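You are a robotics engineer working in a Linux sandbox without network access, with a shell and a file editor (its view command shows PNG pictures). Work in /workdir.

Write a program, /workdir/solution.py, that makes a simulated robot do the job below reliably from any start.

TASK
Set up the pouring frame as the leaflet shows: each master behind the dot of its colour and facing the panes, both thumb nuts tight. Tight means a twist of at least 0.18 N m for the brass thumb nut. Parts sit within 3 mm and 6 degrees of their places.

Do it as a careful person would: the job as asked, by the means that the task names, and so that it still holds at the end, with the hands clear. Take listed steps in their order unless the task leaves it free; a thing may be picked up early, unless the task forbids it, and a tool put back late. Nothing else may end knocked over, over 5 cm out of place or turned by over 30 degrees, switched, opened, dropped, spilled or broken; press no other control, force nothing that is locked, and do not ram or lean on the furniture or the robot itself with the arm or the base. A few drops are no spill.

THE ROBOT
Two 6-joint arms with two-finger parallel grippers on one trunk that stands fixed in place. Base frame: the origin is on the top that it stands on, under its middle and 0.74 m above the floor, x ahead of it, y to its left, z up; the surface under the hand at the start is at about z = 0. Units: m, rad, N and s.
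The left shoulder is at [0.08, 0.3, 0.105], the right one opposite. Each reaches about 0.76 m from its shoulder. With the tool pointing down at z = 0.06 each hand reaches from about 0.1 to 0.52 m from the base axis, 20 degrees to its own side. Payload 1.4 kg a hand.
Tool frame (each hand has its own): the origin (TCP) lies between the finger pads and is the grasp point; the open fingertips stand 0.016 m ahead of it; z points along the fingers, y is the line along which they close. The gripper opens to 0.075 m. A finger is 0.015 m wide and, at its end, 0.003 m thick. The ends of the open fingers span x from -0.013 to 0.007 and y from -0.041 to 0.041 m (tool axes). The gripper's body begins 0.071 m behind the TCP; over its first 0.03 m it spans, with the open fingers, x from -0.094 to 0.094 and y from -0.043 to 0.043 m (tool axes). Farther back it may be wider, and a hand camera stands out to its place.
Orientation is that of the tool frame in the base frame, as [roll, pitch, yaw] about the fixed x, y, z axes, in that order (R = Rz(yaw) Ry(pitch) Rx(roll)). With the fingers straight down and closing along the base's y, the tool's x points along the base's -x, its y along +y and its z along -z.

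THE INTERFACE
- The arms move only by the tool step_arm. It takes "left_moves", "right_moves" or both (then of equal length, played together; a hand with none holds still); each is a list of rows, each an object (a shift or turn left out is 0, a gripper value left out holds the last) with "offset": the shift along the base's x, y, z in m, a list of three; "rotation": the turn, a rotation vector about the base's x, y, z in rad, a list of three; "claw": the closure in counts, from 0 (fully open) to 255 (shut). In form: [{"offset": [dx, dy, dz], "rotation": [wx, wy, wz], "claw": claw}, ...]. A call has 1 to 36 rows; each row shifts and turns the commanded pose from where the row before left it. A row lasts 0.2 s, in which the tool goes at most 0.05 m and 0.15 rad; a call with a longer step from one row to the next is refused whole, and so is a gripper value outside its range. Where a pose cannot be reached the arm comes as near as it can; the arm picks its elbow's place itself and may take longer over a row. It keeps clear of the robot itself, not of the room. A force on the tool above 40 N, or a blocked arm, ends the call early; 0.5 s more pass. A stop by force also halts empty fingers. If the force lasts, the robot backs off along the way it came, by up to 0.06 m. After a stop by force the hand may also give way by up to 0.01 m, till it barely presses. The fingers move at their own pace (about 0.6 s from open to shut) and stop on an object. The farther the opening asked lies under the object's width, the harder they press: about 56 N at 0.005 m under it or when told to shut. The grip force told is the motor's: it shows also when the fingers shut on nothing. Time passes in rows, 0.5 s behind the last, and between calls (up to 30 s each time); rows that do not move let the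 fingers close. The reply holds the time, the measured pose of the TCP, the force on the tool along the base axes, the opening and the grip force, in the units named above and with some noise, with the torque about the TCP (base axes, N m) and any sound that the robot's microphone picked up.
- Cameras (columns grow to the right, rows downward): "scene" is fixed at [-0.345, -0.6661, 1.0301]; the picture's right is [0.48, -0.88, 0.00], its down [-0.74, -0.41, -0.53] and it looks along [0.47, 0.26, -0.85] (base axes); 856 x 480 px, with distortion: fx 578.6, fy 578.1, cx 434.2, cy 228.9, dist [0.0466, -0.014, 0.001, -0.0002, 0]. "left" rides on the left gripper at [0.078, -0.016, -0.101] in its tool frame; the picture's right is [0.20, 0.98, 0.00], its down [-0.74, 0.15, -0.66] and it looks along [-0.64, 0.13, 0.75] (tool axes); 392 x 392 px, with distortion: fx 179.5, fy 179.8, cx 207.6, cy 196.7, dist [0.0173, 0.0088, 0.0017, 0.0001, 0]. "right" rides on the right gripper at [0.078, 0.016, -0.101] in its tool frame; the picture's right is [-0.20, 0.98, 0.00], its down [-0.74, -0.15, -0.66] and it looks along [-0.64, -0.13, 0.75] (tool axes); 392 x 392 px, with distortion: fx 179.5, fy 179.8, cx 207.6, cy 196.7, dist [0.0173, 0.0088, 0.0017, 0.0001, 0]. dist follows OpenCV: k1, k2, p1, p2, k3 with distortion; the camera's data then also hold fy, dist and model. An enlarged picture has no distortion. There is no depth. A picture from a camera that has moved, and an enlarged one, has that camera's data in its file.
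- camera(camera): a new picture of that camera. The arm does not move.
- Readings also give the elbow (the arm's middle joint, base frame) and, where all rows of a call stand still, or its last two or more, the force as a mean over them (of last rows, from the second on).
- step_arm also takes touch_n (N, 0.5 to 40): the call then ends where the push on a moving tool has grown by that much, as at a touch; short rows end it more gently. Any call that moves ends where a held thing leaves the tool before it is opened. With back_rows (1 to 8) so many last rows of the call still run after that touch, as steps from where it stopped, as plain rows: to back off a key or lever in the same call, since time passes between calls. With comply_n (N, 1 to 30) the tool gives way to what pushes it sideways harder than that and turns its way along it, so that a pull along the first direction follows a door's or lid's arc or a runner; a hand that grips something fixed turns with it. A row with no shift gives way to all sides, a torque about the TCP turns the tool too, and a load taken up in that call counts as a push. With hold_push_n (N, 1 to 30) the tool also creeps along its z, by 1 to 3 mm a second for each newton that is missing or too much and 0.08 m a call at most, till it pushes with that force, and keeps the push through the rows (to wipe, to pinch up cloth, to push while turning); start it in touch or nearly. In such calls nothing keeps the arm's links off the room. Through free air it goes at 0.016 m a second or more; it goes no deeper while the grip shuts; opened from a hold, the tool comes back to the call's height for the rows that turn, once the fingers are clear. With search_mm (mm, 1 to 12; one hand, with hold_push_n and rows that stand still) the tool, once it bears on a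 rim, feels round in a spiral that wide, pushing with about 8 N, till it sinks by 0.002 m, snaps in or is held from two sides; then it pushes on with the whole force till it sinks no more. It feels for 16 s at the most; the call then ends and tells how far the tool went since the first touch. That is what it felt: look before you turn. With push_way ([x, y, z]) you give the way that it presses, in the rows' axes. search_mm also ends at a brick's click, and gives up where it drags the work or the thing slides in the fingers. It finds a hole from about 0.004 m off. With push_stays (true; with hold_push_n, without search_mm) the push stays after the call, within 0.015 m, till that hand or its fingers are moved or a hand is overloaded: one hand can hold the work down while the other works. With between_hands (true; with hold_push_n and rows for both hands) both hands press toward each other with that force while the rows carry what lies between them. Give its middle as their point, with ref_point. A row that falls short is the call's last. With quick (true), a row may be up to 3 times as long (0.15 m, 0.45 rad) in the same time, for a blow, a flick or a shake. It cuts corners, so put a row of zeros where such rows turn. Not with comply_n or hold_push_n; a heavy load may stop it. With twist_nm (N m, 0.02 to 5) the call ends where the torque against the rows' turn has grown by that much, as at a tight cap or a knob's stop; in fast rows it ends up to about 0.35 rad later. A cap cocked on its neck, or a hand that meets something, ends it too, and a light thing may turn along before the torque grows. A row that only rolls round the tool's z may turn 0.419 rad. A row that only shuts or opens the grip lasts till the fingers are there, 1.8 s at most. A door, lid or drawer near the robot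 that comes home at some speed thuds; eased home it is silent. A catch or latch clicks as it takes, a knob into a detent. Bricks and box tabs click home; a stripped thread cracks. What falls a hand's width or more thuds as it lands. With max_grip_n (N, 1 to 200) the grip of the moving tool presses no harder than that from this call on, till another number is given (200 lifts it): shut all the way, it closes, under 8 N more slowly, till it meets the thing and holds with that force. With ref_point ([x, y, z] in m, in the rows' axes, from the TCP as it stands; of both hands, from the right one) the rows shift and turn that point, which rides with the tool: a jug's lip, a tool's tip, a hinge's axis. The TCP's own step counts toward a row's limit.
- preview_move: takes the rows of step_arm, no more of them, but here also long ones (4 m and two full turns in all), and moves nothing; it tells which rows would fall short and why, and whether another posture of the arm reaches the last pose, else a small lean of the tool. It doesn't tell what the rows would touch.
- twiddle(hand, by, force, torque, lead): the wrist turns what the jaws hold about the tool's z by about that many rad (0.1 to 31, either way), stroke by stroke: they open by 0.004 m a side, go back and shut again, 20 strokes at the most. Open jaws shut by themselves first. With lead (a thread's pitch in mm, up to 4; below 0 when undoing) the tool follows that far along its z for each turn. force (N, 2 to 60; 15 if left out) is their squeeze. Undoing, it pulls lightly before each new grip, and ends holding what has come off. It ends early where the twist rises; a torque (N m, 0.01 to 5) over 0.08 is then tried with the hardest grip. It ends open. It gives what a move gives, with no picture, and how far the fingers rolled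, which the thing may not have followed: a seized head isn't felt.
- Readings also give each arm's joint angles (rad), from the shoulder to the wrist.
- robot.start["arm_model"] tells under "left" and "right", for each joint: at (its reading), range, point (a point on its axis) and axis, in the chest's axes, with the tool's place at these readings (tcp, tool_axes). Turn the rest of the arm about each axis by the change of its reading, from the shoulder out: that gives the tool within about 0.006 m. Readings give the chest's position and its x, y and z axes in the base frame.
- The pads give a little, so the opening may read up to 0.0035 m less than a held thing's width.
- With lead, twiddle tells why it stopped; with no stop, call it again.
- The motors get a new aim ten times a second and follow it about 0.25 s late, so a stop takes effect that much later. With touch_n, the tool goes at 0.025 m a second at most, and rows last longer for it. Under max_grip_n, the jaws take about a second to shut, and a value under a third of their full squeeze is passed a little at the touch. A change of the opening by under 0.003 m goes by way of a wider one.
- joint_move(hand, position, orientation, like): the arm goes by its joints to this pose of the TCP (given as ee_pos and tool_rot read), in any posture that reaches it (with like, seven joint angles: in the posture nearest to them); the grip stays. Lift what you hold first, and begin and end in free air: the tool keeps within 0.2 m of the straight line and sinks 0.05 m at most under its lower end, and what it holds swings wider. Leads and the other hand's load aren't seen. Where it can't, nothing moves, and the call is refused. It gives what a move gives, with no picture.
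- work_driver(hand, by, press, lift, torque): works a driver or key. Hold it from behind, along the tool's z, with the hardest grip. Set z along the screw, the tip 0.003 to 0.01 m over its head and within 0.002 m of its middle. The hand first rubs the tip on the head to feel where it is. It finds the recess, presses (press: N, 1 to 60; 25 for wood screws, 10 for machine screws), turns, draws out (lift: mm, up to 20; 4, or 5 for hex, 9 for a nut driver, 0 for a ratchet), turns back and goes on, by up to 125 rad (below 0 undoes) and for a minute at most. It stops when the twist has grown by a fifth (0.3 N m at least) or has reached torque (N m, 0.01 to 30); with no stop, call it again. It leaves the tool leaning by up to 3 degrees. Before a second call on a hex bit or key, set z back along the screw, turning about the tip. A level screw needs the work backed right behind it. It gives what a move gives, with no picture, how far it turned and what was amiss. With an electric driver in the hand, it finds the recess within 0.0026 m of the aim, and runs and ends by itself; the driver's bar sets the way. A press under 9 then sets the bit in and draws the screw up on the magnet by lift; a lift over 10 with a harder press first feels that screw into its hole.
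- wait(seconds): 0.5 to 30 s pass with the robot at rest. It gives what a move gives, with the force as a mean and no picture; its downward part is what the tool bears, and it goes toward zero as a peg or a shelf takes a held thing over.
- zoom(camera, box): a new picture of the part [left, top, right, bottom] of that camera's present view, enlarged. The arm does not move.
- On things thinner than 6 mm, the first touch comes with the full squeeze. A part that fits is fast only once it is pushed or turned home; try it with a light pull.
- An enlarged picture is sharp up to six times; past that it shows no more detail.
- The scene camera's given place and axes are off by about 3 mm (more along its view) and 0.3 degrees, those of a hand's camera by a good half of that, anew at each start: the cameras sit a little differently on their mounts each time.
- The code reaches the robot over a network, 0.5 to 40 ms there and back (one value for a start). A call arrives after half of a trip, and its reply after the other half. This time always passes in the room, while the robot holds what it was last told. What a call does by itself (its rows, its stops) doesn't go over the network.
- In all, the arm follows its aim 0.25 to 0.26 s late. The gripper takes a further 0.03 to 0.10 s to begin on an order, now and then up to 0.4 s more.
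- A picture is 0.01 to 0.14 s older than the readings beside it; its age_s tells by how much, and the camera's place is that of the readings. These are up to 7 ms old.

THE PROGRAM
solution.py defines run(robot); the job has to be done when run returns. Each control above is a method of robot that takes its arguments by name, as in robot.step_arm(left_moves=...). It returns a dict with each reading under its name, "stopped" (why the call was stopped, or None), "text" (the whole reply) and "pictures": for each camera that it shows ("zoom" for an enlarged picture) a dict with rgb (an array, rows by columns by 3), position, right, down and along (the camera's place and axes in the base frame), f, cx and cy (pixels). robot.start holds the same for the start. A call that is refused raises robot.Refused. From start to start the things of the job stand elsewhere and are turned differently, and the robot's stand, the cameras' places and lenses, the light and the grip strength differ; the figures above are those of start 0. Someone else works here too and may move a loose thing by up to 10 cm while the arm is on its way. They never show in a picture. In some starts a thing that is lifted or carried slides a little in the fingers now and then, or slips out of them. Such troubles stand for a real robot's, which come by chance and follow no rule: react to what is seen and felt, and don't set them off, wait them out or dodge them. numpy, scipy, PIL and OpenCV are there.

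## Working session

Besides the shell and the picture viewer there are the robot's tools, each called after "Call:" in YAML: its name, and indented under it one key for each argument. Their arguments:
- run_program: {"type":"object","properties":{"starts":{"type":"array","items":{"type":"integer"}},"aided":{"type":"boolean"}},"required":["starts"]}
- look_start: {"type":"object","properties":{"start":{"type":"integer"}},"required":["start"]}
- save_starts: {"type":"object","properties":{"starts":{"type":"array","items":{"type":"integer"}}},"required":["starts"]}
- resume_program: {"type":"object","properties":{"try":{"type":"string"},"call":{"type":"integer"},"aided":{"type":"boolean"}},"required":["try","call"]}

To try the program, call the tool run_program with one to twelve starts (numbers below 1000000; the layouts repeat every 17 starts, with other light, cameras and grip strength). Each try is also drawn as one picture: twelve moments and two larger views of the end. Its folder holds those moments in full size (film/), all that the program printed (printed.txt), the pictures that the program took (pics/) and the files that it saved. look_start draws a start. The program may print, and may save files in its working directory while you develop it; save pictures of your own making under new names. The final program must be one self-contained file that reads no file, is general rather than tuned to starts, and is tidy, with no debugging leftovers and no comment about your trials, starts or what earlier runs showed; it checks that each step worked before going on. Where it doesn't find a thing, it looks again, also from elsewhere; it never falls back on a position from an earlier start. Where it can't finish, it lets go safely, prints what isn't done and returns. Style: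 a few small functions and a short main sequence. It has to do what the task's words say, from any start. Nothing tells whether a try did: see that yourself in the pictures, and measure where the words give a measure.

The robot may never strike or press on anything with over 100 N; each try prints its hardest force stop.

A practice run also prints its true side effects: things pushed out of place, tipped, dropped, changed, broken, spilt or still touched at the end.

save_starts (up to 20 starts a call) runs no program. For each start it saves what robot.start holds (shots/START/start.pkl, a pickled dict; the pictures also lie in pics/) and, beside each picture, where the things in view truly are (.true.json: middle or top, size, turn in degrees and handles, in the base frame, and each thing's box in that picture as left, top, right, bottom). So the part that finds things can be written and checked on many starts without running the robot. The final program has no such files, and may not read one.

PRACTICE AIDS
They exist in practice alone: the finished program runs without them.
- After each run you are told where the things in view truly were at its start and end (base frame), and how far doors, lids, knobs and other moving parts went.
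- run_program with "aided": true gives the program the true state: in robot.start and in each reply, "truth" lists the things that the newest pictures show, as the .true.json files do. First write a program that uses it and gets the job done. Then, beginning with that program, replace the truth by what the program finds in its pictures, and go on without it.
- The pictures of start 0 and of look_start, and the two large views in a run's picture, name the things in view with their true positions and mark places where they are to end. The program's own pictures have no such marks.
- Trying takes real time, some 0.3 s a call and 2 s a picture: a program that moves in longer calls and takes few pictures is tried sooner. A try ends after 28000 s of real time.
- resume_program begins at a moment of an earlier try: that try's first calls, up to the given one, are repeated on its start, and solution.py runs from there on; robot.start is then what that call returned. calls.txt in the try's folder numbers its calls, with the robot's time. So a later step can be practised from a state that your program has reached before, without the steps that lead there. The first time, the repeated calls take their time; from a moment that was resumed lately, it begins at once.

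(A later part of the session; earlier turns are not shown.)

```bash
cd /workdir; cat dev/h_hands.py
```

```text
# ---------------------------------------------------------------- picking and placing

RAISED = np.array([0, -0.1, 1.45, 1.2, 0, 0])
JAW_ROOM, LET_GO = 14 * MM, 8 * MM
HOPS = [(0, 0), (0, 0), (0, 2), (0, -2), (1.3, 0), (-1.3, 0), (0, 4), (0, -4)]


def wake(arm):
    """Lifts the hand away from the table and parks it; on the way, measures how its camera sits."""
    arm.glide(shift(z=0.03) @ arm.pose)
    views = []
    for goal in (RAISED, PARKED[arm.name]):
        arm.follow(np.linspace(arm.q, goal, 30)[1:])
        views.append(arm.view(act(arm.pose, OPEN_FINGERS.points), 8 * MM))
    find_mount(arm, views)


def move(room, arm, goal):
    """Goes through free air to the joint angles."""
    for _ in range(3):
        if arm.follow(*room.route(arm, goal)):
            return
        if arm.reply["stopped"] and not arm.fell_short:
            break
        if norm(offset(arm.read, forward(goal)[0])[3:]) < 0.02:
            return
    raise Trouble("the %s arm was stopped on its way" % arm.name)


def park(room, arms):
    for arm in arms:
        if np.abs(arm.q - PARKED[arm.name]).max() > 0.15:
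            move(room, arm, PARKED[arm.name])


def travel(room, arm, goal):
    park(room, [room.other_arm(arm)])
    move(room, arm, goal)


def turn_costs(room, arm, part, T, turns, tools, rise, width, margin):
    """What each turn of each tool pose on a part at T costs; one that is askew costs more."""
    return room.costs(arm, T @ turns[:, None] @ tools, rise, width, part, margin) + 100 * (1 - turns[:, 2, 2:3])


def grip_costs(room, part, T, turns, ways, rise, spare, costs):
    """Adds to the costs, for each arm and each grip of a part at T, what its best turn costs."""
    tools, widths, own = (np.array(column) for column in zip(*ways))
    costs = costs + np.tile(own / 2, (len(room.arms), 1))
    for (k, arm), width in itertools.product(enumerate(room.arms), set(widths)):
        alike = (widths == width) & np.isfinite(costs[k])
        if alike.any():
            costs[k, alike] += turn_costs(room, arm, part, T, turns, tools[alike], rise, width + spare, 2 * MM).min(0)
    return costs


def take_costs(room, part, T, turns, ways, costs=0.0):
    return grip_costs(room, part, T, turns, ways, 0.025, JAW_ROOM, costs)


def give_costs(room, part, place, ways, costs=0.0):
    return grip_costs(room, part, place.pose, part.kind.turns, ways, place.sink + 0.008, LET_GO, costs)


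def best_turn(room, arm, part, T, turns, tool, rise, width):
    costs = turn_costs(room, arm, part, T, turns, tool, rise, width, 0.0)
    if np.isinf(costs.min()):
        raise Trouble("there is no room for the hand at the %s" % part.name)
    return turns[costs.argmin()]


def pick(room, arm, part, grip):
    held, width, _ = grip
    opening = width + JAW_ROOM
    tool = best_turn(room, arm, part, part.pose, part.approaches, held, 0.025, opening) @ held
    over = act(part.pose, part.shape.points)[:, 2].max() - act(part.pose @ tool, (0, 0, 16 * MM))[2] + 8 * MM
    arm.set_jaws(opening)
    travel(room, arm, room.clear_above(arm, part.pose @ tool, over + 0.025, opening))
    for again in (False, True):
        locate(room, arm, part, again)
        arm.settle(shift(z=over) @ part.pose @ tool)
    part.haunts = [Place(part.holder, part.anchor, 11 * MM if part.holder else 0.0)]
    arrived = arm.settle(shift(z=2 * MM * part.fallen) @ part.pose @ tool)
    if part.fallen:
        arm.glide(shift(z=-2 * MM) @ part.pose @ tool, pace=0.002, trust=0.0)
    slide = in_plane(arm.pose @ PINCH, arm.pose @ inv(tool), part.pose)
    if not (arrived and arm.shut_on(width)):
        let_go(arm, opening)
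        part.lose()
        raise Trouble("the fingers missed the %s" % part.name)
    arm.load, part.slack = part, part.kind.slack + spread(2, 0.5) * part.fallen
    part.put(slide @ inv(held), arm)
    arm.glide(shift(z=16 * MM) @ arm.pose, pace=0.006)
    arm.follow(room.clear_above(arm, arm.pose, 0.01, arm.width), pace=0.02)
    locate_load(room, arm)


def lower(arm, goal, enough):
    """Pushes the load gently down to its goal, wriggling and rocking where it catches; False if it does not get there."""
    held = inv(arm.load.seat)
    wriggle, left = 0, (arm.pose - goal @ held)[2, 3]
    while wriggle < 4:
        before, lead = left, shift(z=max(left - (9 + wriggle) * MM, -4 * MM)) @ goal
        circle = [nudge(lead, wriggle * np.array([np.cos(a) * DEG * 0.8, 0, 0, np.cos(a) * 1.5 * MM, np.sin(a) * 1.5 * MM, 0]))
                  for a in np.arange(9 if wriggle else 0) * np.pi / 4]
        arm.follow(arm.truth.joints(np.array(circle + [lead]) @ held), pace=0.003, trust=0.0)
        left = (arm.pose - goal @ held)[2, 3]
        if left < enough and before - left < 2 * MM:
            return norm((arm.load.pose - goal)[:2, 3]) < 4 * MM
        wriggle = 0 if before - left > 5 * MM or left < 1.5 * MM else wriggle + 1
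    return False


def put_in(room, arm, place):
    """Takes the load to the place and seats it; where it catches on the rim, tries a little to the side."""
    part = arm.load
    turned = best_turn(room, arm, part, place.pose, part.kind.turns, inv(part.seat), place.sink + 0.008, arm.width + LET_GO)
    travel(room, arm, room.clear_above(arm, place.pose @ turned @ inv(part.seat), place.sink + 0.02, arm.width))
    part.haunts = [part.haunts[0], place]
    for x, y in HOPS:
        aim = turned @ shift(x * MM, y * MM)
        if part.shape is PANE:
            watch_load(room, arm, place.holder)
        for height in (9 * MM, 3 * MM + 0.03 * place.sink):
            if place.holder:
                sight(room, arm, place.holder)
            locate_load(room, arm)
            arm.settle(shift(z=place.sink + height) @ place.pose @ aim @ inv(part.seat), 0.7 * MM)
        if lower(arm, place.pose @ aim, min(0.5 * place.sink, 6 * MM) if place.holder else 5 * MM):
            part.put(place.seat @ turned, place.holder)
            part.haunts, part.met = [], SURE
            return let_go(arm, arm.width + 2 * MM + LET_GO)
        arm.glide(shift(z=1.15 * place.sink + 10 * MM) @ place.pose @ aim @ inv(part.seat), pace=0.006, trust=0.0)
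    raise Trouble("the %s does not go in" % part.name)


def let_go(arm, opening):
    arm.load = None
    arm.set_jaws(opening)
    arm.glide(shift(z=30 * MM) @ arm.pose, pace=0.008, trust=0.0)


# ---------------------------------------------------------------- turning the nuts

TWIST, PROOF_TWIST = 0.22, 0.28


def widest_stroke(room, nut):
    """The arm and the tool poses on the nut that make the best clockwise stroke."""
    strokes, turns = [], nut.kind.turns[::-1]
    for arm, (tool, width, cost) in itertools.product(room.arms, nut.kind.grips):
        costs = room.costs(arm, nut.pose @ turns @ tool, 0.02, width + JAW_ROOM, nut)
        for first, count in itertools.product(range(len(turns)), range(4, 14)):
            steps = np.arange(first, first + count) % len(turns)
            strokes.append((count / (1 + 0.3 * costs[steps].max() + 3 * cost), arm, turns[steps] @ tool))
    merit, arm, tools = max(strokes, key=lambda stroke: stroke[0])
    if merit == 0:
        raise Trouble("there is no room to turn the nut")
    return arm, tools


def stroke(arm, nut, tools, pace, twist):
    """Grips, turns under a light push, opens and swings back; gives how far it turned if the twist ended it, else None."""
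    arm.settle(nut.pose @ tools[0], 1.5 * MM)
    if not arm.shut_on(nut.kind.grips[0][1]):
        let_go(arm, nut.kind.grips[0][1] + JAW_ROOM)
        raise Trouble("the fingers missed the nut")
    arm.follow(arm.truth.joints(shift(z=-4 * MM) @ nut.pose @ tools[1:]), pace, trust=0.0, twist_nm=twist)
    resisted = "torque" in (arm.reply["stopped"] or "")
    angles = norm(offset(nut.pose @ tools, arm.pose)[:, :3], axis=1)
    arm.set_jaws(nut.kind.grips[0][1] + JAW_ROOM)
    arm.follow(arm.truth.joints(nut.pose @ tools[angles.argmin()::-1]), trust=0.0)
    return angles[0] if resisted else None


def tighten(room, nut):
    """Turns the nut down till a slow stroke meets the proof twist almost at once, and the nut is seen on the plate."""
    nut.put(shift(0, nut.anchor[1, 3], (PLATE_TOP + 1.5) * MM), room.frame)
    arm, tools = widest_stroke(room, nut)
    arm.set_jaws(nut.kind.grips[0][1] + JAW_ROOM)
    travel(room, arm, room.clear_above(arm, nut.pose @ tools[0], 0.035, arm.width))
    sight(room, arm, room.frame)
    arm.settle(shift(z=20 * MM) @ nut.pose @ tools[0])
    ended = None
    for _ in range(400 // len(tools)):
        proving = ended is not None
        sight(room, arm, room.frame)
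        ended = stroke(arm, nut, tools, *((0.012, PROOF_TWIST) if proving else (0.04, TWIST)))
        if proving and ended is not None and ended < 30 * DEG:
            nut.tight = height_error(room, arm, nut) < 1 * MM
            break
    let_go(arm, arm.width)
    if not nut.tight:
        raise Trouble("the nut does not come tight on the plate")
```

```bash
cd /workdir; cat dev/i_find.py
```

```text
# ---------------------------------------------------------------- finding things

CELL = 3 * MM
GROUND = np.mgrid[-0.03:0.64:CELL, -0.88:0.58:CELL, 0:1].transpose(1, 2, 3, 0)[:, :, 0]
MIDDLE = np.array([0.24, 0.0, 0.0])
SURVEY = [np.array([x, y, 0]) for y in (-0.02, -0.3, -0.58, 0.24, 0.48) for x in (0.42, 0.17)]
TABLE_TINT, WOOD, BLUE, GREY = (0, 0, -0.2), (0.32, -0.16, 0.15), (-0.46, 0.62, -0.7), (0.14, 0.15, -0.25)
SLAB_TINTS = {"frame": GREY, "plate": BLUE, "master board": WOOD, "divider board": WOOD, "pane board": WOOD}
DOT_TINTS = {"silver": (0.16, 0.11, 0.5), "gold": (0.33, -0.6, 0.15), "copper": (0.63, -0.32, 0), "teal": (-0.65, 0.07, 0)}
MASTER_TINTS = {"silver": (0.17, 0.03, 0), "gold": (0.36, -0.93, 0), "copper": (0.74, -0.57, 0), "teal": (-0.6, 0.03, 0)}


def tints(rgb):
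    """Red and blue against green, and lightness, as logarithms."""
    red, green, blue = np.moveaxis(np.log(rgb.astype(np.float32) + 8), -1, 0)
    return np.stack([red - green, blue - green, (red + green + blue) / 3], -1)


def table_tints(view, eye):
    """The picture's tints, with the green table's as zero."""
    tint = tints(view.rgb)
    uv = view.pixels(act(inv(eye), GROUND))
    seen = view.read(tint, uv)[view.inside(uv)]
    green = seen[(seen[:, 0] < -0.03) & (seen[:, 0] + seen[:, 1] < -0.17) & (seen[:, 2] > 4.2)]
    return tint - (np.median(green, 0) if len(green) > 500 else np.float32([-0.13, -0.13, 5]))


def from_above(view, eye, tint, colours, z):
    """A map of where the colours show at that height."""
    uv = view.pixels(act(inv(eye), GROUND + UP * z))
    alike = np.max([np.exp(-0.5 * (((tint - colour) / (0.12, 0.12, 0.6)) ** 2).sum(-1)) for colour in colours], 0)
    return view.read(np.minimum(2 * alike, 1).astype(np.float32), uv) * view.inside(uv)


def slab_guesses(view, eye, tint, thing):
    """Places where a rectangle of the thing's size and colour shows; for the frame, with its row of dots."""
    half = thing.shape.solids[0].points.max(0)
    slab = from_above(view, eye, tint, [SLAB_TINTS[thing.name]], half[2])
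    dots = from_above(view, eye, tint, [DOT_TINTS[name] for name in ("gold", "copper", "teal")], half[2])
    table = from_above(view, eye, tint, [TABLE_TINT], 0)
    patch, yaws, scores = np.mgrid[-48:49, -48:49].transpose(1, 2, 0) * CELL, np.arange(-90, 90, 4) * DEG, []
    for yaw in yaws:
        local = np.abs(patch @ turn(UP * yaw)[:2, :2])
        beyond = (local - half[:2]).max(-1)
        inner, rim = beyond < 0, (beyond > 3 * MM) & (beyond < 15 * MM)
        scores.append(cv2.filter2D(slab, -1, inner / inner.sum() - rim / rim.sum(), borderType=cv2.BORDER_CONSTANT))
        scores[-1] *= cv2.filter2D(table, -1, rim / rim.sum()) > 0.55
        if thing.name == "frame":
            spots = np.hypot(local[..., 0] + DOTS * MM, np.abs(local[..., 1] - 50 * MM) - 25 * MM) < 5 * MM
            scores[-1] *= np.minimum(cv2.filter2D(dots, -1, 8 * spots / spots.sum()), 1.5)
    best = np.max(scores, 0)
    peaks = np.argwhere((best == cv2.dilate(best, np.ones((21, 21)))) & (best > 0.25))
    return [flat(*GROUND[i, j, :2], yaws[np.argmax([s[i, j] for s in scores])])
            for i, j in sorted(peaks, key=lambda ij: -best[tuple(ij)])[:3]]


def shows_colour_of(name, tint):
    """Which pixels have about the colour of that part."""
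    red, blue, light = np.moveaxis(tint, -1, 0)
    if name in ("silver", "divider"):
        return (red > 0.07) & (blue > -0.05) & (blue < 0.35) & (light > -0.8)
    if name == "teal":
        return (red < -0.3) & (blue < 0.3)
    if name == "copper":
        return (red > 0.5) & (blue < -0.3)
    return (blue < -0.4) & (red > 0.05) & (red < -0.9 * blue)


def colour_patches(room, view, eye, tint, part):
    """A map of where the part's colour shows, other than on known parts; for a lost part, where it stands out."""
    patches = shows_colour_of(part.name, tint)
    if part.near is not None:
        patches &= norm((tints(view.rgb) - tints(cv2.medianBlur(view.rgb, 41))) * (1, 1, 0.6), axis=2) > 0.13
    patches = cv2.dilate(patches.astype(np.uint8), np.ones((3, 3)))
    for thing in room.others():
        points = act(inv(eye) @ thing.pose, thing.shape.points)
        if thing.sure and thing.name not in (*SLAB_TINTS, "pane") and points[:, 2].min() > 0.05:
            hull = cv2.convexHull(view.pixels(points).round().astype(np.int32))
            cv2.polylines(cv2.fillConvexPoly(patches, hull, 0), [hull], True, 0, 4)
    return patches


def part_guesses(room, view, eye, tint, part):
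    """Places where a small patch of the part's colour shows on the table or the plate; for a lost part, on any slab."""
    _, _, stats, centres = cv2.connectedComponentsWithStats(colour_patches(room, view, eye, tint, part))
    green, guesses = from_above(view, eye, tint, [TABLE_TINT], 0) > 0.9, []
    for ray, area in zip(view.rays(centres[1:]) @ eye[:3, :3].T, stats[1:, 4]):
        depth = (8 * MM - eye[2, 3]) / min(ray[2], -0.01)
        spot = eye[:3, 3] + ray * depth
        if not 8 * MM < np.sqrt(area) * depth / view.f < 55 * MM:
            continue
        if part.near is None and any(t.name != "plate" for t in room.slabs_under(spot, 5 * MM)):
            continue
        if room.slabs_under(spot, 30 * MM) or green[norm(GROUND - spot, axis=2) < 40 * MM].sum() * CELL ** 2 > 0.0029:
            guesses += [flat(*(spot + ray * floor / ray[2])[:2], 0, floor) for floor in room.floors(spot)]
    return guesses if part.near is None else sorted(guesses, key=lambda guess: norm(guess[:3, 3] - part.near))[:12]


def is_on_table(room, T):
    """Whether that place lies within the outline of the large green patches seen so far."""
    green = cv2.morphologyEx((room.green > 0).astype(np.uint8), cv2.MORPH_OPEN, np.ones((7, 7)))
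    patches = cv2.findContours(green, cv2.RETR_EXTERNAL, cv2.CHAIN_APPROX_SIMPLE)[0]
    large = [patch for patch in patches if cv2.contourArea(patch) * CELL ** 2 > 0.025]
    i, j = (T[:2, 3] - GROUND[0, 0, :2]) / CELL
    return bool(large) and cv2.pointPolygonTest(cv2.convexHull(np.vstack(large)), (j, i), False) > 0


def credit(view, eye, thing, T):
    """How far to believe a match: less where much of the thing is out of sight, or where a part lacks its colour."""
    C, bare = inv(eye) @ T, copy.copy(view)
    uv, bare.screens = view.samples(thing.shape, C)[1], []
    seen = view.inside(view.pixels(act(C, thing.shape.skin))).mean() * len(uv) / (len(bare.samples(thing.shape, C)[1]) + 1)
    if thing.name in SLAB_TINTS or not len(uv):
        return min(1, 1.5 * seen)
    coloured = cv2.dilate(shows_colour_of(thing.name, table_tints(view, eye)).astype(np.float32), np.ones((7, 7)))
    return min(1, 1.5 * seen, 2 * view.read(coloured, uv[None]).mean())


def stances(thing, guess):
    """The ways in which a thing may lie at a guessed place, in groups of like poses; a lost part may lean on something."""
    spot = guess[:3, 3]
    if thing.name in SLAB_TINTS:
        return [swung(guess, spot, UP, half + np.array([0, -2.5, 2.5, -5, 5])) for half in (0, 180)]
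    groups = [[(tilt, 0)] for tilt in thing.kind.rests if thing.near is not None or tilt <= 90]
    if thing.near is not None:
        groups += [[(tilt, 0) for tilt in (28, 68, 145)]] if thing.kind.round else [
            [(tilt, roll) for tilt in (45, 68, 90, 115)] for roll in (0, 45, 90, 135)]
    return [[T for tilt, roll in group
             for T in swung(thing.shape.resting(*spot, tilt, roll), spot, UP, range(0, 360, 12) if tilt % 180 or not thing.kind.round else [0])]
            for group in groups]


def recognise(room, camera, guess, things):
    """Enlarges a guessed place, tries each thing there, the plainest ways first, and takes note of the best match."""
    ways = sorted([(thing, starts) for thing in things for starts in stances(thing, guess)], key=lambda way: len(way[1]))
    view, tries = camera.view(np.vstack([act(T, thing.shape.points) for thing, starts in ways for T in starts]), 15 * MM), []
    for thing, starts in ways if view else ():
        upright, shape = tilt_of(starts[0]) < 20 * DEG, thing.shape.joined(room.riders(thing))
        if len(starts) <= 5 or max((met for met, _, _ in tries), default=0) < (SURE if thing.near is None else 0.9):
            doubt = lying_doubt(shape, starts[0], 4, 8) + seen_from(camera.pose, starts[0], camera.doubt) / 2
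            reach = 15 * MM if thing.name in SLAB_TINTS else max(shape.length / 2.6, 9 * MM)
            T, _, met = match(camera, shape, starts, doubt if upright else loose_doubt(shape, 7, 6), reach,
                              room.screens(thing, starts[0]), [view])
            tries.append((met * credit(view, camera.eye, thing, T), thing.name, level(T, guess[2, 3]) if upright else T))
    if tries:
        take_note(room, *max(tries, key=lambda attempt: attempt[0]))


def take_note(room, met, name, T):
    """Keeps a match where it betters what is known; two boards can't be in one place."""
    rivals = [t for t in room.named(name) if t.holder is None]
    close = [t for t in room.others() if norm((t.pose - T)[:2, 3]) < (55 if name in BOARDS else 15) * MM]
    thing = min([t for t in rivals if t in close] or rivals, key=lambda t: t.met)
    clashes = [t for t in close if t is not thing and t.holder is None and (t.name in BOARDS) == (name in BOARDS) and t.name != "plate"]
    if met > max(thing.met, LIKELY, *(t.met for t in clashes)):
        for other in clashes:
            other.lose()
        thing.put(T)
        thing.met = met


def scan(room, camera, wanted):
    """Searches one wide picture for the wanted things that are not yet sure."""
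    view, eye = camera.view(), camera.eye
    tint = table_tints(view, eye)
    room.green += (from_above(view, eye, tint, [TABLE_TINT], 0) > 0.9) - from_above(view, eye, tint, [WOOD], 0).round()
    for thing in [t for t in wanted if t.name in SLAB_TINTS and not t.sure]:
        for guess in slab_guesses(view, eye, tint, thing):
            taken = any(t.met > 0.9 and t.name != "plate" for t in room.slabs_under(guess[:3, 3], 5 * MM))
            if not taken and (thing is room.frame or is_on_table(room, guess)):
                recognise(room, camera, guess, [thing])
    parts = list({t.name: t for t in wanted if t.name not in SLAB_TINTS and not t.sure}.values())
    for guess in part_guesses(room, view, eye, tint, parts[0]) if parts else ():
        if not all(t.sure for t in wanted) and is_on_table(room, guess):
            recognise(room, camera, guess, parts)


def lookouts(room, arm, points, ways=(-UP,)):
    """Joint angles, well clear of everything, at which the hand camera sees the points past the fingers; the best first."""
    points = np.atleast_2d(points)
    bearing = np.arctan2(*(points.mean(0) - BASES[arm.name])[1::-1])
    q = np.random.default_rng(0).uniform([bearing - 1, -0.9, 0.6, 0.4, -1, -1.8], [bearing + 1, 1.0, 2.2, 1.35, 1, 1.8], (20000, 6))
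    T = arm.truth.tool(q)
    eye = T @ arm.mount
    seen, ray = act(inv(eye), points), points.mean(0) - eye[:, :3, 3]
    far, hidden = norm(ray, axis=1), (np.abs(seen[..., :2] / seen[..., 2:] - (0, -0.6)) > (0.95, 0.42)).any(2).mean(1)
    cost = 4 * (1 - seen.mean(1) @ unit((0, -0.4, 1)) / far) + 3 * (1 - np.inner(ray, ways).max(1) / far)
    cost += 20 * (far - 0.36) ** 2 + hidden
    order = [k for k in cost.argsort() if T[k, 2, 3] > 0.17 and leeway(q[k]) > 0.15][:500]
    gaps, behind = room.gaps(arm, q[order], FULLY_OPEN)
    return q[order][(gaps.min(1) > 0.03) & (behind < -0.02)]


def examine(room, part):
    """Measures a fallen part from four sides, as it may lean on something; forgets it where that doesn't bear it out."""
    shape, arm, T, mets = part.shape, room.nearest_arm(part.pose[:3, 3]), part.pose, []
    doubt = loose_doubt(shape, 9, 7)
    for side in ((1, 0), (-1, 0), (0, 1), (0, -1)):
        middle = act(T, shape.middle)
        travel(room, arm, lookouts(room, arm, middle, [unit((*side, -1.7))])[0])
        swings = swung(T, middle, T[:3, 1], (0, -12, 12, -24, 24) if len(mets) < 2 else (0,))
        seen, info, met = match(arm, shape, swings, doubt, 12 * MM, room.screens(part))
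        if met > SEEN:
            T, doubt = seen, inv(inv(doubt) + info) + loose_doubt(shape, 2, 1.2)
        mets.append(met)
    low = act(T, shape.points)[:, 2].min()
    drop = min((low - floor for floor in room.floors(act(T, shape.middle))), key=abs)
    part.met = float(sorted(mets)[-2] > LIKELY and low > -6 * MM)
    part.put(shift(z=-drop * (drop < 3 * MM)) @ T if part.met else None)


def find(room, wanted):
    """Looks for things from one place after another, first near where they were lost, till all are sure."""
    near = wanted[0].near
    spots = SURVEY if near is None else sorted(SURVEY + [near] + [near + 0.1 * unit(MIDDLE - near)], key=lambda spot: norm(spot - near))
    for rank, spot in itertools.product((0, 25), spots):
        if all(t.met >= (LIKELY if rank else SURE) for t in wanted):
            break
        arm, seats = room.nearest_arm(spot), [t.seat for t in wanted]
        for q in lookouts(room, arm, spot)[rank:rank + 1]:
            travel(room, arm, q)
            scan(room, arm, wanted)
        if rank:
            scan(room, room.scene, wanted)
        for thing, seat in zip(wanted, seats):
            if thing.known and thing.fallen and thing.seat is not seat:
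                examine(room, thing)


def is_seen_from_above(room, arm, part):
    """Looks from up to four sides whether a part is where it should be."""
    for q in lookouts(room, arm, part.pose[:3, 3])[:80:20]:
        travel(room, arm, q)
        if is_seen(room, arm, part, 5 * MM):
            return True
    return False


def watch_load(room, arm, thing):
    """Measures with the other hand how a pane held over the thing has slid: the holding hand sees it only edge-on."""
    sight(room, arm, thing)
    part, other, hand = arm.load, room.other_arm(arm), inv(thing.pose) @ arm.pose
    ways, anchor, best = [unit(side * part.pose[:3, 0] - 0.5 * UP) for side in (1, -1)], part.anchor, 0.65
    for q in lookouts(room, other, act(part.pose, PANE.middle) - 0.04 * UP, ways)[:12:3]:
        move(room, other, q)
        if is_sighted(room, other, thing):
            pinch, guess = thing.pose @ hand @ PINCH, thing.pose @ hand @ anchor
            doubt = seen_from(pinch, guess, spread((0.7, 4, 0.4), (4, 0.8, 4)))
            swings = [T for y in (0, -5, 5) for T in swung(guess @ shift(y=y * MM), pinch[:3, 3], pinch[:3, 1], range(-12, 13, 2))]
            T, _, met = match(other, PANE, swings, doubt, 0, room.screens(part) + arm.screens(),
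                              [other.view(act(guess, PANE.points), 20 * MM)])
            if met > best:
                best = met
                part.put(in_plane(pinch, guess, T) @ anchor, arm)
        if best > 0.85:
            break
    park(room, [other])


def is_in_a_haunt(room, part):
    """Looks whether a lost part has stayed in, or slid into, a place on its board or on the frame."""
    while part.haunts:
        place = part.haunts.pop()
        if place.holder:
            part.put(place.seat, place.holder)
            if is_seen_from_above(room, room.nearest_arm(part.pose[:3, 3]), part):
                return True
            part.put(None)
    return False


def check_frame(room):
    """Looks whether the masters, and the formers without one, still stand in the frame."""
    for part in room.things[::-1]:
        if part.holder is room.frame and part.name in ("former", *MASTERS):
            bare = room.is_free(Place(room.frame, shift(z=13 * MM) @ part.anchor, 0.0))
            if bare and not is_seen_from_above(room, room.nearest_arm(part.pose[:3, 3]), part):
                part.lose()


def find_lost(room):
    """Finds anew the frame and the boards that are in doubt, and the parts that are lost; gives what it looked for."""
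    lost = [thing for thing in room.things if thing.holder is None and thing.met < LIKELY]
    for thing in lost:
        if not isinstance(thing, Part) or not is_in_a_haunt(room, thing) and thing.kind.rests:
            find(room, [thing])
    return lost


def look_again(room):
    """Finds what is lost; where a part may have fallen on the open frame, also what it has knocked out."""
    lost = [thing for thing in find_lost(room) if thing.near is not None and (not thing.known or thing.fallen)]
    if room.named("plate")[0].holder is None and any(room.frame in room.slabs_under(thing.near, 0.06) for thing in lost):
        check_frame(room)
        find_lost(room)


def calibrate(room, arm):
    """Sights the frame in several postures, as unlike as can be."""
    frame, corners = room.frame, act(room.frame.anchor, FRAME.boxes[0])
    taken = [lookouts(room, arm, corners)[0]]
    while len(arm.truth.sightings) < 6 and len(taken) < 12:
        travel(room, arm, taken[-1])
        if not arm.truth.sightings:
            anchor, frame.met = frame.anchor, 0.0
            scan(room, arm, [frame])
            if frame.met:
                arm.truth.learn(arm.q, anchor @ inv(frame.pose) @ arm.pose, spread(4, 25))
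            frame.put(anchor)
        is_sighted(room, arm, frame)
        choices = lookouts(room, arm, corners)[:80]
        taken.append(choices[norm((choices[:, None] - taken) * (2, 2, 2, 2, 1.5, 0.7), axis=2).min(1).argmax()])
    frame.met = 1.0


def recentre(room):
    """Corrects the frame's place so that, measured from it, the arms stand where they are known to."""
    left, right = (arm.truth.stand[:3, 3] for arm in room.arms)
    change = shift(BASES["left"][0]) @ inv(flat(*(left + right)[:2] / 2, np.arctan2(*(left - right)[:2] * (-1, 1))))
    room.frame.put(change @ room.frame.anchor)
    for arm in room.arms:
        arm.truth.sightings = [(q, change @ T, weight) for q, T, weight in arm.truth.sightings]
        arm.truth.refit()


def colours_on(room, thing, patches, colours):
    """Which of the four colours each of four patches on the thing has; turns the thing about where only that fits."""
    arm = room.nearest_arm(thing.pose[:3, 3])
    for q in lookouts(room, arm, act(thing.pose, thing.shape.boxes[0]))[:40:5]:
        travel(room, arm, q)
        view = is_sighted(room, arm, thing) and arm.view(act(thing.pose, thing.shape.points), 30 * MM)
        for half in (np.eye(4), flat(0, 0, np.pi)) if view else ():
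            uv = view.pixels(act(inv(arm.eye) @ thing.pose @ half, patches))
            seen = np.median(view.read(table_tints(view, arm.eye), uv), 1)
            unlike = norm((seen[:, None] - list(colours.values())) * (1, 0.6, 0.1), axis=2)
            order = linear_sum_assignment(unlike)[1]
            if unlike[range(4), order].max() < 0.3:
                thing.put(thing.anchor @ half)
                return [list(colours)[k] for k in order]
    thing.mistrust()
    raise Trouble("the colours on the %s are not clear" % thing.name)


def get_bearings(room):
    """Finds the frame, and measures the arms and the fixed camera against it."""
    scan(room, room.scene, [room.frame])
    find(room, [room.frame])
    if not room.frame.known:
        raise Trouble("the frame is not found")
    for arm in room.arms[::-1]:
        calibrate(room, arm)
    recentre(room)
    T, _, met = match(room.scene, FRAME, [room.frame.anchor], spread((0.3, 0.3, 1), (10, 10, 0.5)), 25 * MM)
    if met > LIKELY:
        room.scene.wide.T = room.frame.anchor @ inv(level(T)) @ room.scene.pose


def survey(room):
    """Finds the other things, and the colours of the frame's dots and of the masters."""
    find(room, [t for t in room.things if t.holder is None])
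    for board in BOARDS:
        if not room.named(board)[0].known:
            raise Trouble("the %s is not found" % board)
    room.back = max(act(t.pose, t.shape.points)[:, 0].max() for t in room.others() if t.name in SLAB_TINTS) + 0.02
    room.dots = colours_on(room, room.frame, np.array([ring(3, DECK, DOTS, y) for y in CELLS]), DOT_TINTS)
    board, seats = room.named("master board")[0], [room.named(name)[0].seat for name in MASTERS]
    hoops = np.array([act(seat, slab(disc(10.4, 28.7), 0.7)) for seat in seats])
    for name, seat in zip(colours_on(room, board, hoops, MASTER_TINTS), seats):
        room.named(name)[0].lodge(seat, board)
```

```bash
cd /workdir; cat dev/y_aid.py dev/y_drop.py dev/z_util.py dev/lg.py dev/mm.py dev/lib.py
```

```text
import json
NAMES={'sprue former':'former','band master':'gold','signet master':'silver','stone master':'copper','heart master':'teal','aluminium divider':'divider','clear pane':'pane','top plate':'plate','thumb nut':'nut'}
NAME = lambda shape: [k for k, v in list(globals().items()) + list(MASTERS.items()) if isinstance(v, Shape) and v.lines is shape.lines][0]
DUMP = open('matches.pkl', 'wb')
_match, NPIC, LAST, ROOM = match, [0], {}, []
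def match(camera, shape, guesses, doubt, reach=0.0, screens=(), views=None):
    views = views or [camera.view(act(guesses[0], shape.points), reach + 4 * MM)]
    T, info, met = _match(camera, shape, guesses, doubt, reach, screens, views)
    name = NAME(shape)
    NPIC[0] += 1
    log('   #%d' % NPIC[0], camera.name, name, 'met %.2f' % met, dm(offset(guesses[0], T)).round(1) if len(guesses) < 9 else 'tilt %.0f' % (tilt_of(T) / DEG), 'at', (act(T, shape.middle) * 1e3).round())
    if met < .45 and len(guesses) > 9: return T, info, met
    if views[0]: pickle.dump((name, cv2.imencode('.png', views[0].rgb)[1], views[0].f, views[0].centre, camera.eye, np.array(guesses), doubt, reach, [b.points for b in shape.solids], [(NAME(a), b) for a, b, _ in views[0].screens], T, met, NPIC[0]), DUMP); DUMP.flush()
    if views[0]: cv2.imwrite('m%03d.jpg' % NPIC[0], overlay(views[0], shape, inv(camera.eye) @ T))
    return T, info, met
def traced(f, show=lambda *a: '', before=None):
    def g(*a, **k):
        if before: log(before(*a))
        try: r = f(*a, **k)
        except Trouble as e:
            if not hasattr(e, 'logged'): e.logged = 1; log('!! TROUBLE', e, 'in', f.__name__, 't', LAST.get('time_s'))
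            raise
        s = show(r, *a)
        if s: log(' ', f.__name__, s)
        return r
    return g
_glide, MISSES = Arm.glide, []
def glide(self, T, *a, **k):
    r = _glide(self, T, *a, **k); MISSES.append('%+.1f' % ((self.pose - T)[2, 3] * 1e3)); return r
Arm.glide, _settle = glide, Arm.settle
def settle(self, *a): MISSES.clear(); return _settle(self, *a)
Arm.settle = traced(settle, lambda r, a, T, *_: '%s t=%.0f miss %s dz %s' % (r, a.reply['time_s'], dm(np.r_[offset(T, a.pose)[:3], (a.pose - T)[:3, 3]]).round(1), ' '.join(MISSES)))
Arm.set_jaws = traced(Arm.set_jaws, lambda r, a, w: '%.1f -> %.1f f=%.0f' % (w * 1e3, a.width * 1e3, a.reply[a.name + '_gripper_force']))
_follow = Arm.follow
def follow(self, path, pace=0.04, trust=1.0, **o):
    r = _follow(self, path, pace, trust, **o)
    if trust == 0 and self.load: log('    push', 'lag', (self.read - self.aim)[:3, 3] * 1e3, 'on frame', dm(offset(ROOM[0].frame.pose, self.load.pose))[3:])
    if 'twist_nm' in o: log('    twist', o, r, self.reply[self.name + '_torque'])
    return r
Arm.follow = follow
def truth_line(room, part):
    tr = LAST.get('truth') or []
    for t in tr:
        if 'pouring frame' == t['name']: LAST['frame'] = truth_pose(t)
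    tr = [t for t in tr if any(k in t['name'] and n == part.name for k, n in NAMES.items())]
    if not tr or 'frame' not in LAST: return ''
    top = act(part.pose, part.shape.points)[:, 2]
    mine = act(inv(room.frame.pose) @ part.pose, (part.shape.points.min(0) + part.shape.points.max(0)) / 2)
    t = min(tr, key=lambda t: norm(act(inv(LAST['frame']), t['centre']) - mine))
    return '%s true-believed %s tilt %d span %.0f/%.1f at %s' % (part.name, (act(inv(LAST['frame']), t['centre']) - mine) * 1e3, t['tilt'], np.ptp(t['foot_top_z']) * 1e3, np.ptp(top) * 1e3, (mine * 1e3).round())
locate_load = traced(locate_load, lambda r, room, arm: truth_line(room, arm.load))
watch_load = traced(watch_load, lambda r, room, arm, thing: 't %s' % LAST.get('time_s'), lambda *a: '  watch t %s' % LAST.get('time_s'))
confirm = traced(confirm, lambda r, room, arm, part: (truth_line(room, part) or part.name + ' ok') + ' mytilt %.1f' % (tilt_of(part.seat) / DEG))
pick = traced(pick, before=lambda room, arm, part, grip: '== %s %s %s lean %.0f w %.0f at %s t %s' % (part.name, part.pose[:3, 3], arm.name, np.degrees(np.arccos(-grip[0][2, 2])), grip[1] * 1e3, (act(grip[0], PINCH[:3, 3]) * 1e3).round(), LAST.get('time_s')))
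put_in = traced(put_in, before=lambda room, arm, place: '  put_in %s %s' % (place.holder and place.holder.name, place.seat[:3, 3] * 1e3))
stroke = traced(stroke, lambda r, arm, nut, tools, *a: '%s n=%d lean %.0f ended %s t %s' % (arm.name, len(tools), np.degrees(np.arccos(-tools[0][2, 2])), r and round(np.degrees(r)), LAST.get('time_s')))
height_error = traced(height_error, lambda r, room, arm, part: '%.1f %s' % (r * 1e3, truth_line(room, part)))
examine = traced(examine, lambda r, room, part: '%s met %.0f ' % (part.name, part.met) + (truth_line(room, part) + ' mytilt %.0f' % (tilt_of(part.pose) / DEG) if part.known else ''), lambda *a: '  examine t %s' % LAST.get('time_s'))
check_frame = traced(check_frame, lambda r, room: str([t.name for t in room.things if not t.known]), lambda *a: '  check_frame')
detour = traced(detour, lambda r, *a: 'cost %.0f tilt %.0f at %s' % (r[0].min(), tilt_of(r[1].pose) / DEG, (r[1].pose[:3, 3] * 1e3).round()))
fit_next, tighten, empty_hands, move = traced(fit_next), traced(tighten, before=lambda *a: '== tighten'), traced(empty_hands), traced(move)
def save(room, tag):
    st = dict(things=[(t.name, t.met, None if t.holder is None else (t.holder.name), t.seat, t.anchor) for t in room.things], back=room.back, dots=room.dots,
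              arms=[(a.truth.sightings, a.truth.x, a.mount, a.aim) for a in room.arms])
    pickle.dump(st, open(f'state_{tag}.pkl', 'wb'))
def found(room):
    for t in room.things:
        if not t.holder and (t.near is not None or not LAST.get('surveyed')): log('  found', t.name, '%.2f' % t.met, None if t.seat is None else ((act(t.pose, t.shape.middle) * 1e3).round(), round(tilt_of(t.pose) / DEG)))
    LAST['surveyed'] = 1
    return 't %s' % LAST.get('time_s')
survey = traced(survey, lambda r, room: (save(room, 'survey'), log('DOTS', room.dots), found(room))[2])
look_again = traced(look_again, lambda r, room: found(room))
class Watch:
    def __init__(s, r): s.r, s.start, s.Refused = r, r.start, r.Refused
    def __getattr__(s, n):
        def f(**k):
            r = getattr(s.r, n)(**k)
            LAST.update({k: r[k] for k in ('time_s', 'truth') if r.get(k)})
            for t in r.get('truth') or []:
                if t['tilt'] > 12 and not any(a.load for a in ROOM[0].arms) and LAST.get(t['name']) != t['centre']:
                    LAST[t['name']] = t['centre']; log('  TRUTH', t['name'], t['centre'], t['tilt'], t['yaw'])
            if r.get('stopped'): log('  STOP', r['stopped'])
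            odd = {k: v for k, v in r.items() if n == 'step_arm' and not k.startswith(('left_', 'right_', 'chest')) and 'joints allow' not in k and k not in ('text', 'pictures', 'truth', 'time_s', 'stopped')}
            if odd: log('  NOTE', str(odd)[:200])
            return r
        return f
_run, _Room = run, Room.__init__
def _init(self, robot): _Room(self, robot); ROOM.append(self)
Room.__init__ = _init
def run(robot):
    _run(Watch(robot)); save(ROOM[0], 'end'); log('END', LAST.get('time_s'))

PLANS=[([-0.345, -0.6661, 1.0301], {'drop': {'former': [1, 2, 4], 'nut': [1, 2]}, 'skip': ['gold', 'silver', 'copper', 'teal', 'divider', 'pane']}), ([-0.029, 0.5038, 0.8461], {'drop': {'former': [1, 2, 4], 'nut': [1, 2]}, 'skip': ['gold', 'silver', 'copper', 'teal', 'divider', 'pane']}), ([0.0591, 0.0571, 1.0297], {'drop': {'former': [1, 2, 4], 'nut': [1, 2]}, 'skip': ['gold', 'silver', 'copper', 'teal', 'divider', 'pane'], 'undo': 1}), ([-0.1582, 0.4267, 0.8038], {'drop': {'silver': [1], 'gold': [1], 'teal': [1]}, 'skip': ['divider', 'pane', 'plate', 'nut']}), ([-0.2227, -0.491, 0.7813], {'drop': {'gold': [1], 'copper': [1], 'teal': [1]}, 'skip': ['divider', 'pane', 'plate', 'nut']}), ([-0.169, 0.6553, 1.1465], {'drop': {'silver': [1], 'copper': [1], 'teal': [1]}, 'skip': ['divider', 'pane', 'plate', 'nut']}), ([-0.0673, 0.5116, 0.8382], {'drop': {'silver': [1], 'gold': [1], 'copper': [1]}, 'skip': ['divider', 'pane', 'plate', 'nut']}), ([0.0194, 0.0848, 1.1057], {'drop': {'silver': [1], 'gold': [1], 'copper': [1], 'teal': [1]}, 'skip': ['divider', 'pane', 'plate', 'nut']}), ([-0.2445, -0.6994, 0.983], {'drop': {'divider': [1, 2, 3], 'plate': [1]}, 'skip': ['pane', 'nut']}), ([0.0497, 0.509, 0.9439], {'drop': {'divider': [1, 2, 3], 'plate': [1]}, 'skip': ['pane', 'nut']}),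 ([-0.1949, -0.4938, 0.6844], {'drop': {'divider': [1, 2, 3], 'plate': [1]}, 'skip': ['pane', 'nut']}), ([0.0887, -0.0331, 1.0751], {'drop': {'divider': [1, 2, 3], 'plate': [1]}, 'skip': ['pane', 'nut']})]
PLAN, CARRIES, RNG, GONE, SEEN_PARTS = {}, {}, np.random.default_rng(int(time.time() * 1e3) % 10**9), [], []
_put_in, _run2, _tighten, _open, _find = put_in, run, tighten, open_steps, find
def put_in(room, arm, place):
    part = arm.load
    if PLAN and part not in SEEN_PARTS:
        SEEN_PARTS.append(part); CARRIES[part.name] = CARRIES.get(part.name, 0) + 1
        if CARRIES[part.name] in PLAN['drop'].get(part.name, []):
            turned = best_turn(room, arm, part, place.pose, part.kind.turns, inv(part.seat), place.sink + 0.008, arm.width + LET_GO)
            path, pace = room.route(arm, room.clear_above(arm, place.pose @ turned @ inv(part.seat), place.sink + 0.02, arm.width))
            k = max(2, int(len(path) * RNG.uniform(0.1, 0.9)))
            arm.follow(path[:k], pace[:k])
            log('!! DEV DROP', part.name, (part.pose[:3, 3] * 1e3).round(), 't', LAST.get('time_s'))
            arm.robot.step_arm(**{arm.name + '_moves': [{'claw': int(255 * (1 - (arm.width + .012) / .075))}]})
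            arm.set_jaws(0)
    return _put_in(room, arm, place)
def open_steps(room):
    if not PLAN: return _open(room)
    steps = [(n, [p for p in ps if not any(g == n and abs(y - p.seat[1, 3]) < .003 or g == 'former' and n in MASTERS and abs(y - p.seat[1, 3]) < .003 for g, y in GONE)]) for n, ps in _open(room) if n not in PLAN['skip']]
    return [s for s in steps if s[1]] if LAST['time_s'] < 3000 else []
def find(room, wanted):
    global SURVEY
    keep = SURVEY
    if PLAN and wanted[0].near is not None: SURVEY = sorted(keep, key=lambda s: norm(s - wanted[0].near))[:2]
    try: _find(room, wanted)
    finally: SURVEY = keep
_assemble = assemble
def assemble(room):
    global ATTEMPTS
    if not PLAN: return _assemble(room)
    n, last = 0, None
    while open_steps(room):
        name, places = open_steps(room)[0]
        n, last = (n + 1 if last == (name, len(places)) else 0), (name, len(places))
        try:
            if n > 5: raise Trouble('too many moves')
            for attempt in range(5):
                try:
                    if attempt: empty_hands(room); look_again(room)
                    fit_next(room); break
                except Trouble as e:
                    if attempt == 4 or attempt and ('not found' in str(e) or 'no hand' in str(e)): raise
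                    for a in room.arms: a.mishaps.append(a.q)
        except Trouble as e:
            name, places = open_steps(room)[0] if open_steps(room) else (name, places)
            log('!! GAVE UP', name, e); GONE.append((name, places[0].seat[1, 3]))
            if name == 'plate': PLAN['skip'].append('nut')
            try: empty_hands(room)
            except Trouble: set_down(room)
            for t in room.named(name):
                if t.holder is None and (not t.known or t.fallen): t.met, t.name = 0.9, 'junk'; break
        for a in room.arms: a.mishaps.clear()
def tighten(room, nut):
    if PLAN and ('undo' not in PLAN or nut.holder is not room.frame): return
    _tighten(room, nut)
    if PLAN:
        arm, tools = widest_stroke(room, nut)
        for twist in (0.18, 0.24, 0.3, 0.4):
            arm.settle(shift(z=20 * MM) @ nut.pose @ tools[-1]); sight(room, arm, room.frame)
            r = stroke(arm, nut, tools[::-1][:4], 0.006, twist); log('!! UNDO', twist, r and r / DEG)
            if r is None: break
        let_go(arm, arm.width)
def run(robot):
    for key, plan in PLANS:
        if norm(np.array(key) - robot.start['pictures']['scene']['position']) < 2e-4: PLAN.update(plan)
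    log('PLAN', PLAN)
    _run2(robot)


import pickle, time, os
np.set_printoptions(precision=2, suppress=True, linewidth=200)
LOG = open('log.txt', 'w')
def log(*a): print(*a, file=LOG, flush=True)
def dm(x): return np.r_[x[:3] / DEG, x[3:] / MM]
def overlay(view, shape, C, scale=1):
    im = cv2.resize(np.ascontiguousarray(view.rgb[:, :, ::-1]), None, fx=scale, fy=scale, interpolation=cv2.INTER_CUBIC)
    p, uv, n = view.samples(shape, C)
    if len(p):
        a, s = view.nearest_edges(uv, n, 3)
        for u, ok in zip(uv, (abs(a) < 1.2) & (s > 0.0075)):
            cv2.circle(im, tuple(((u + .5) * scale * 4 - 2).round().astype(int)), 3, (0, 255, 0) if ok else (0, 0, 255), -1, cv2.LINE_AA, 2)
    return im
def truth_pose(t, turn_=90):
    return flat(t['centre'][0], t['centre'][1], np.radians(t['yaw'] + turn_), t['foot_top_z'][0])
def jpath(a, b):
    return np.linspace(a, b, int(np.abs(a - b).max() / 0.05) + 2)[1:]
import sys,re
run,pat,before,after=sys.argv[1],sys.argv[2],int(sys.argv[3]),int(sys.argv[4]); nth=int(sys.argv[5]) if len(sys.argv)>5 else 0
L=[re.sub(r'\[ ','[',re.sub(r'\s+',' ',l)).replace(' ]',']').strip() for l in open(f'/workdir/runs/{run}/log.txt') if 'set_jaws' not in l or 'f=0' not in l]
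L=[re.sub(r' dz .*','',l) if 'settle True' in l else l for l in L]
k=[i for i,l in enumerate(L) if re.search(pat,l)][nth]
print('\n'.join(l[:150] for l in L[max(0,k-before):k+after+1]))
import sys,cv2,glob
from mont import mont
ims=[]
for n in sys.argv[3:]:
    if '_' in n: d=glob.glob(f'/workdir/runs/{n}')[0]; continue
    im=cv2.imread(f'{d}/m{int(n):03d}.jpg'); im=cv2.resize(im,None,fx=392/im.shape[0],fy=392/im.shape[0]); c=(im.shape[1]-392)//2; im=im[:,c:c+392].copy(); cv2.putText(im,d.split('start')[1]+':'+n,(3,14),0,.5,(0,0,255),1); ims.append(im)
mont(ims,int(sys.argv[1]),scale=float(sys.argv[2]))
import sys,os,pickle; sys.path.insert(0,'/workdir/dev')
from build import src,ALL
from mont import mont
os.chdir('/tmp'); exec(src(ALL+['z_util'])); os.chdir('/workdir')
def mkview(rgb,f,c,T): return View(dict(rgb=rgb,f=f,cx=c[0],cy=c[1],right=T[:3,0],down=T[:3,1],along=T[:3,2],position=T[:3,3]))
def stream(path):
    with open(path,'rb') as f:
        n=0
        while True:
            try: r=pickle.load(f)
            except EOFError: return
            n+=1
            name,png,ff,c,eye,guess,doubt,reach,turns,screens,T,met=r[:12]; n=r[12] if len(r)>12 else n
            yield dict(n=n,name=name,png=png,f=ff,c=c,eye=eye,guess=guess,doubt=doubt,reach=reach,turns=turns,screens=screens,T=T,met=met)
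def sview(r):
    v=mkview(cv2.imdecode(r['png'],1),r['f'],r['c'],r['eye']); v.screens=[((globals().get(a) or MASTERS[a]),b,MM) for a,b in r['screens']]; return v
def room_from(run,tag='survey',robot=None):
    st=pickle.load(open(f'/workdir/runs/{run}/state_{tag}.pkl','rb'))
    start=pickle.load(open('/workdir/shots/%d/start.pkl'%(int(run.split('start')[1])%17),'rb'))
    robot=robot(start) if robot else type('R',(),dict(start=start))
    room=Room(robot); room.back,room.dots=st['back'],st['dots']
    for t,(n,met,h,seat,anchor) in zip(room.things,st['things']):
        t.met,t.seat,t.anchor=met,seat,anchor; t.holder=None if h is None else [x for x in room.things+room.arms if x.name==h][0]
    for t in room.things:
        if t.holder and 'board' in t.holder.name: t.home=Place(t.holder,t.anchor,.011)
    for a,(si,x,m,aim) in zip(room.arms,st['arms']): a.truth.sightings,a.mount=si,m; a.truth.adopt(x)
    return room
import glob,json
def wides(run):
    for p in sorted(glob.glob(f'runs/{run}/pics/*_zoom.json')):
        j=json.load(open(p))
        if j['f']<215 or j['f']<640 and j['position'][2]>.9:
            j['rgb']=cv2.imread(p[:-4]+'png')[:,:,::-1].copy(); yield p,View(j)
class Cam:
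    def __init__(s,r): s.eye=r['eye']
    def screens(s): return []
def rematch(r,shape,guesses,doubt,reach):
    v=sview(r); scr=[(a,r['eye']@b) for a,b,_ in v.screens]
    return match(Cam(r),shape,guesses,doubt,reach,scr,[v])
def crop(r,sh,T,size=.024,px=300):
    v=sview(r); C=inv(r['eye'])@T; c=v.pixels(act(C,sh.middle)); h=v.f*size/norm(act(C,sh.middle)); k=int(np.ceil(px/2/h))
    return [cv2.resize(cv2.getRectSubPix(im,(int(2*h*k),)*2,tuple(c*k)),(px,px)) for im in (cv2.resize(v.rgb[:,:,::-1].copy(),None,fx=k,fy=k,interpolation=cv2.INTER_CUBIC),overlay(v,sh,C,k))]
```

```bash
cd /workdir; for s in 1 7 10; do echo "== $s"; grep -n '^!!' runs/021_start$s/log.txt | cut -c1-170 | head -70; done
```

```text
== 1
112:!! TROUBLE no hand can bring the former to its place in detour t 339.6
114:!! TROUBLE no hand can bring the former to its place in detour t 366.6
115:!! GAVE UP former no hand can bring the former to its place
203:!! DEV DROP gold [355. -24. 138.] t 593.1
205:!! TROUBLE the gold slipped out of the fingers in set_jaws t 595.0
236:!! TROUBLE no hand can bring the gold to its place in detour t 737.7
237:!! GAVE UP gold no hand can bring the gold to its place
274:!! DEV DROP teal [346. -73. 144.] t 802.6
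276:!! TROUBLE the teal slipped out of the fingers in set_jaws t 804.4
== 7
110:!! TROUBLE the former is not where it was seen in pick t 356.1
167:!! TROUBLE the former is not where it was seen in pick t 545.1
207:!! TROUBLE the former is not where it was put in confirm t 692.0
255:!! TROUBLE the former is not where it was seen in pick t 847.4
295:!! TROUBLE the former is not where it was put in confirm t 1004.2
335:!! TROUBLE the former is not where it was put in confirm t 1140.0
390:!! TROUBLE the former is not where it was put in confirm t 1306.1
431:!! TROUBLE the former is not where it was put in confirm t 1423.4
432:!! GAVE UP former the former is not where it was put
521:!! DEV DROP copper [316.  14. 139.] t 1668.8
523:!! TROUBLE the copper slipped out of the fingers in set_jaws t 1670.7
633:!! TROUBLE the copper is not where it was put in confirm t 2006.2
731:!! TROUBLE no hand can bring the copper to its place in detour t 2251.6
732:!! GAVE UP copper no hand can bring the copper to its place
743:!! DEV DROP teal [ 285. -113.  112.] t 2300.0
745:!! TROUBLE the teal slipped out of the fingers in set_jaws t 2301.8
== 10
98:!! TROUBLE the former is not where it was seen in pick t 318.8
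139:!! TROUBLE the former is not where it was seen in pick t 475.6
182:!! TROUBLE the former is not where it was seen in pick t 646.2
226:!! TROUBLE the former is not where it was seen in pick t 797.3
253:!! TROUBLE the former slipped out of the fingers in move t 904.6
297:!! TROUBLE the former is not where it was put in confirm t 1049.0
349:!! TROUBLE the former is not where it was seen in pick t 1211.8
391:!! TROUBLE the former is not where it was seen in pick t 1371.5
431:!! TROUBLE the former is not where it was put in confirm t 1517.4
472:!! GAVE UP former too many moves
562:!! DEV DROP gold [345. 212. 137.] t 1905.6
564:!! TROUBLE the gold slipped out of the fingers in set_jaws t 1907.5
675:!! DEV DROP copper [258. -73. 196.] t 2135.3
677:!! TROUBLE the copper slipped out of the fingers in set_jaws t 2137.1
767:!! DEV DROP teal [336. 151. 166.] t 2434.2
769:!! TROUBLE the teal slipped out of the fingers in set_jaws t 2436.0
```

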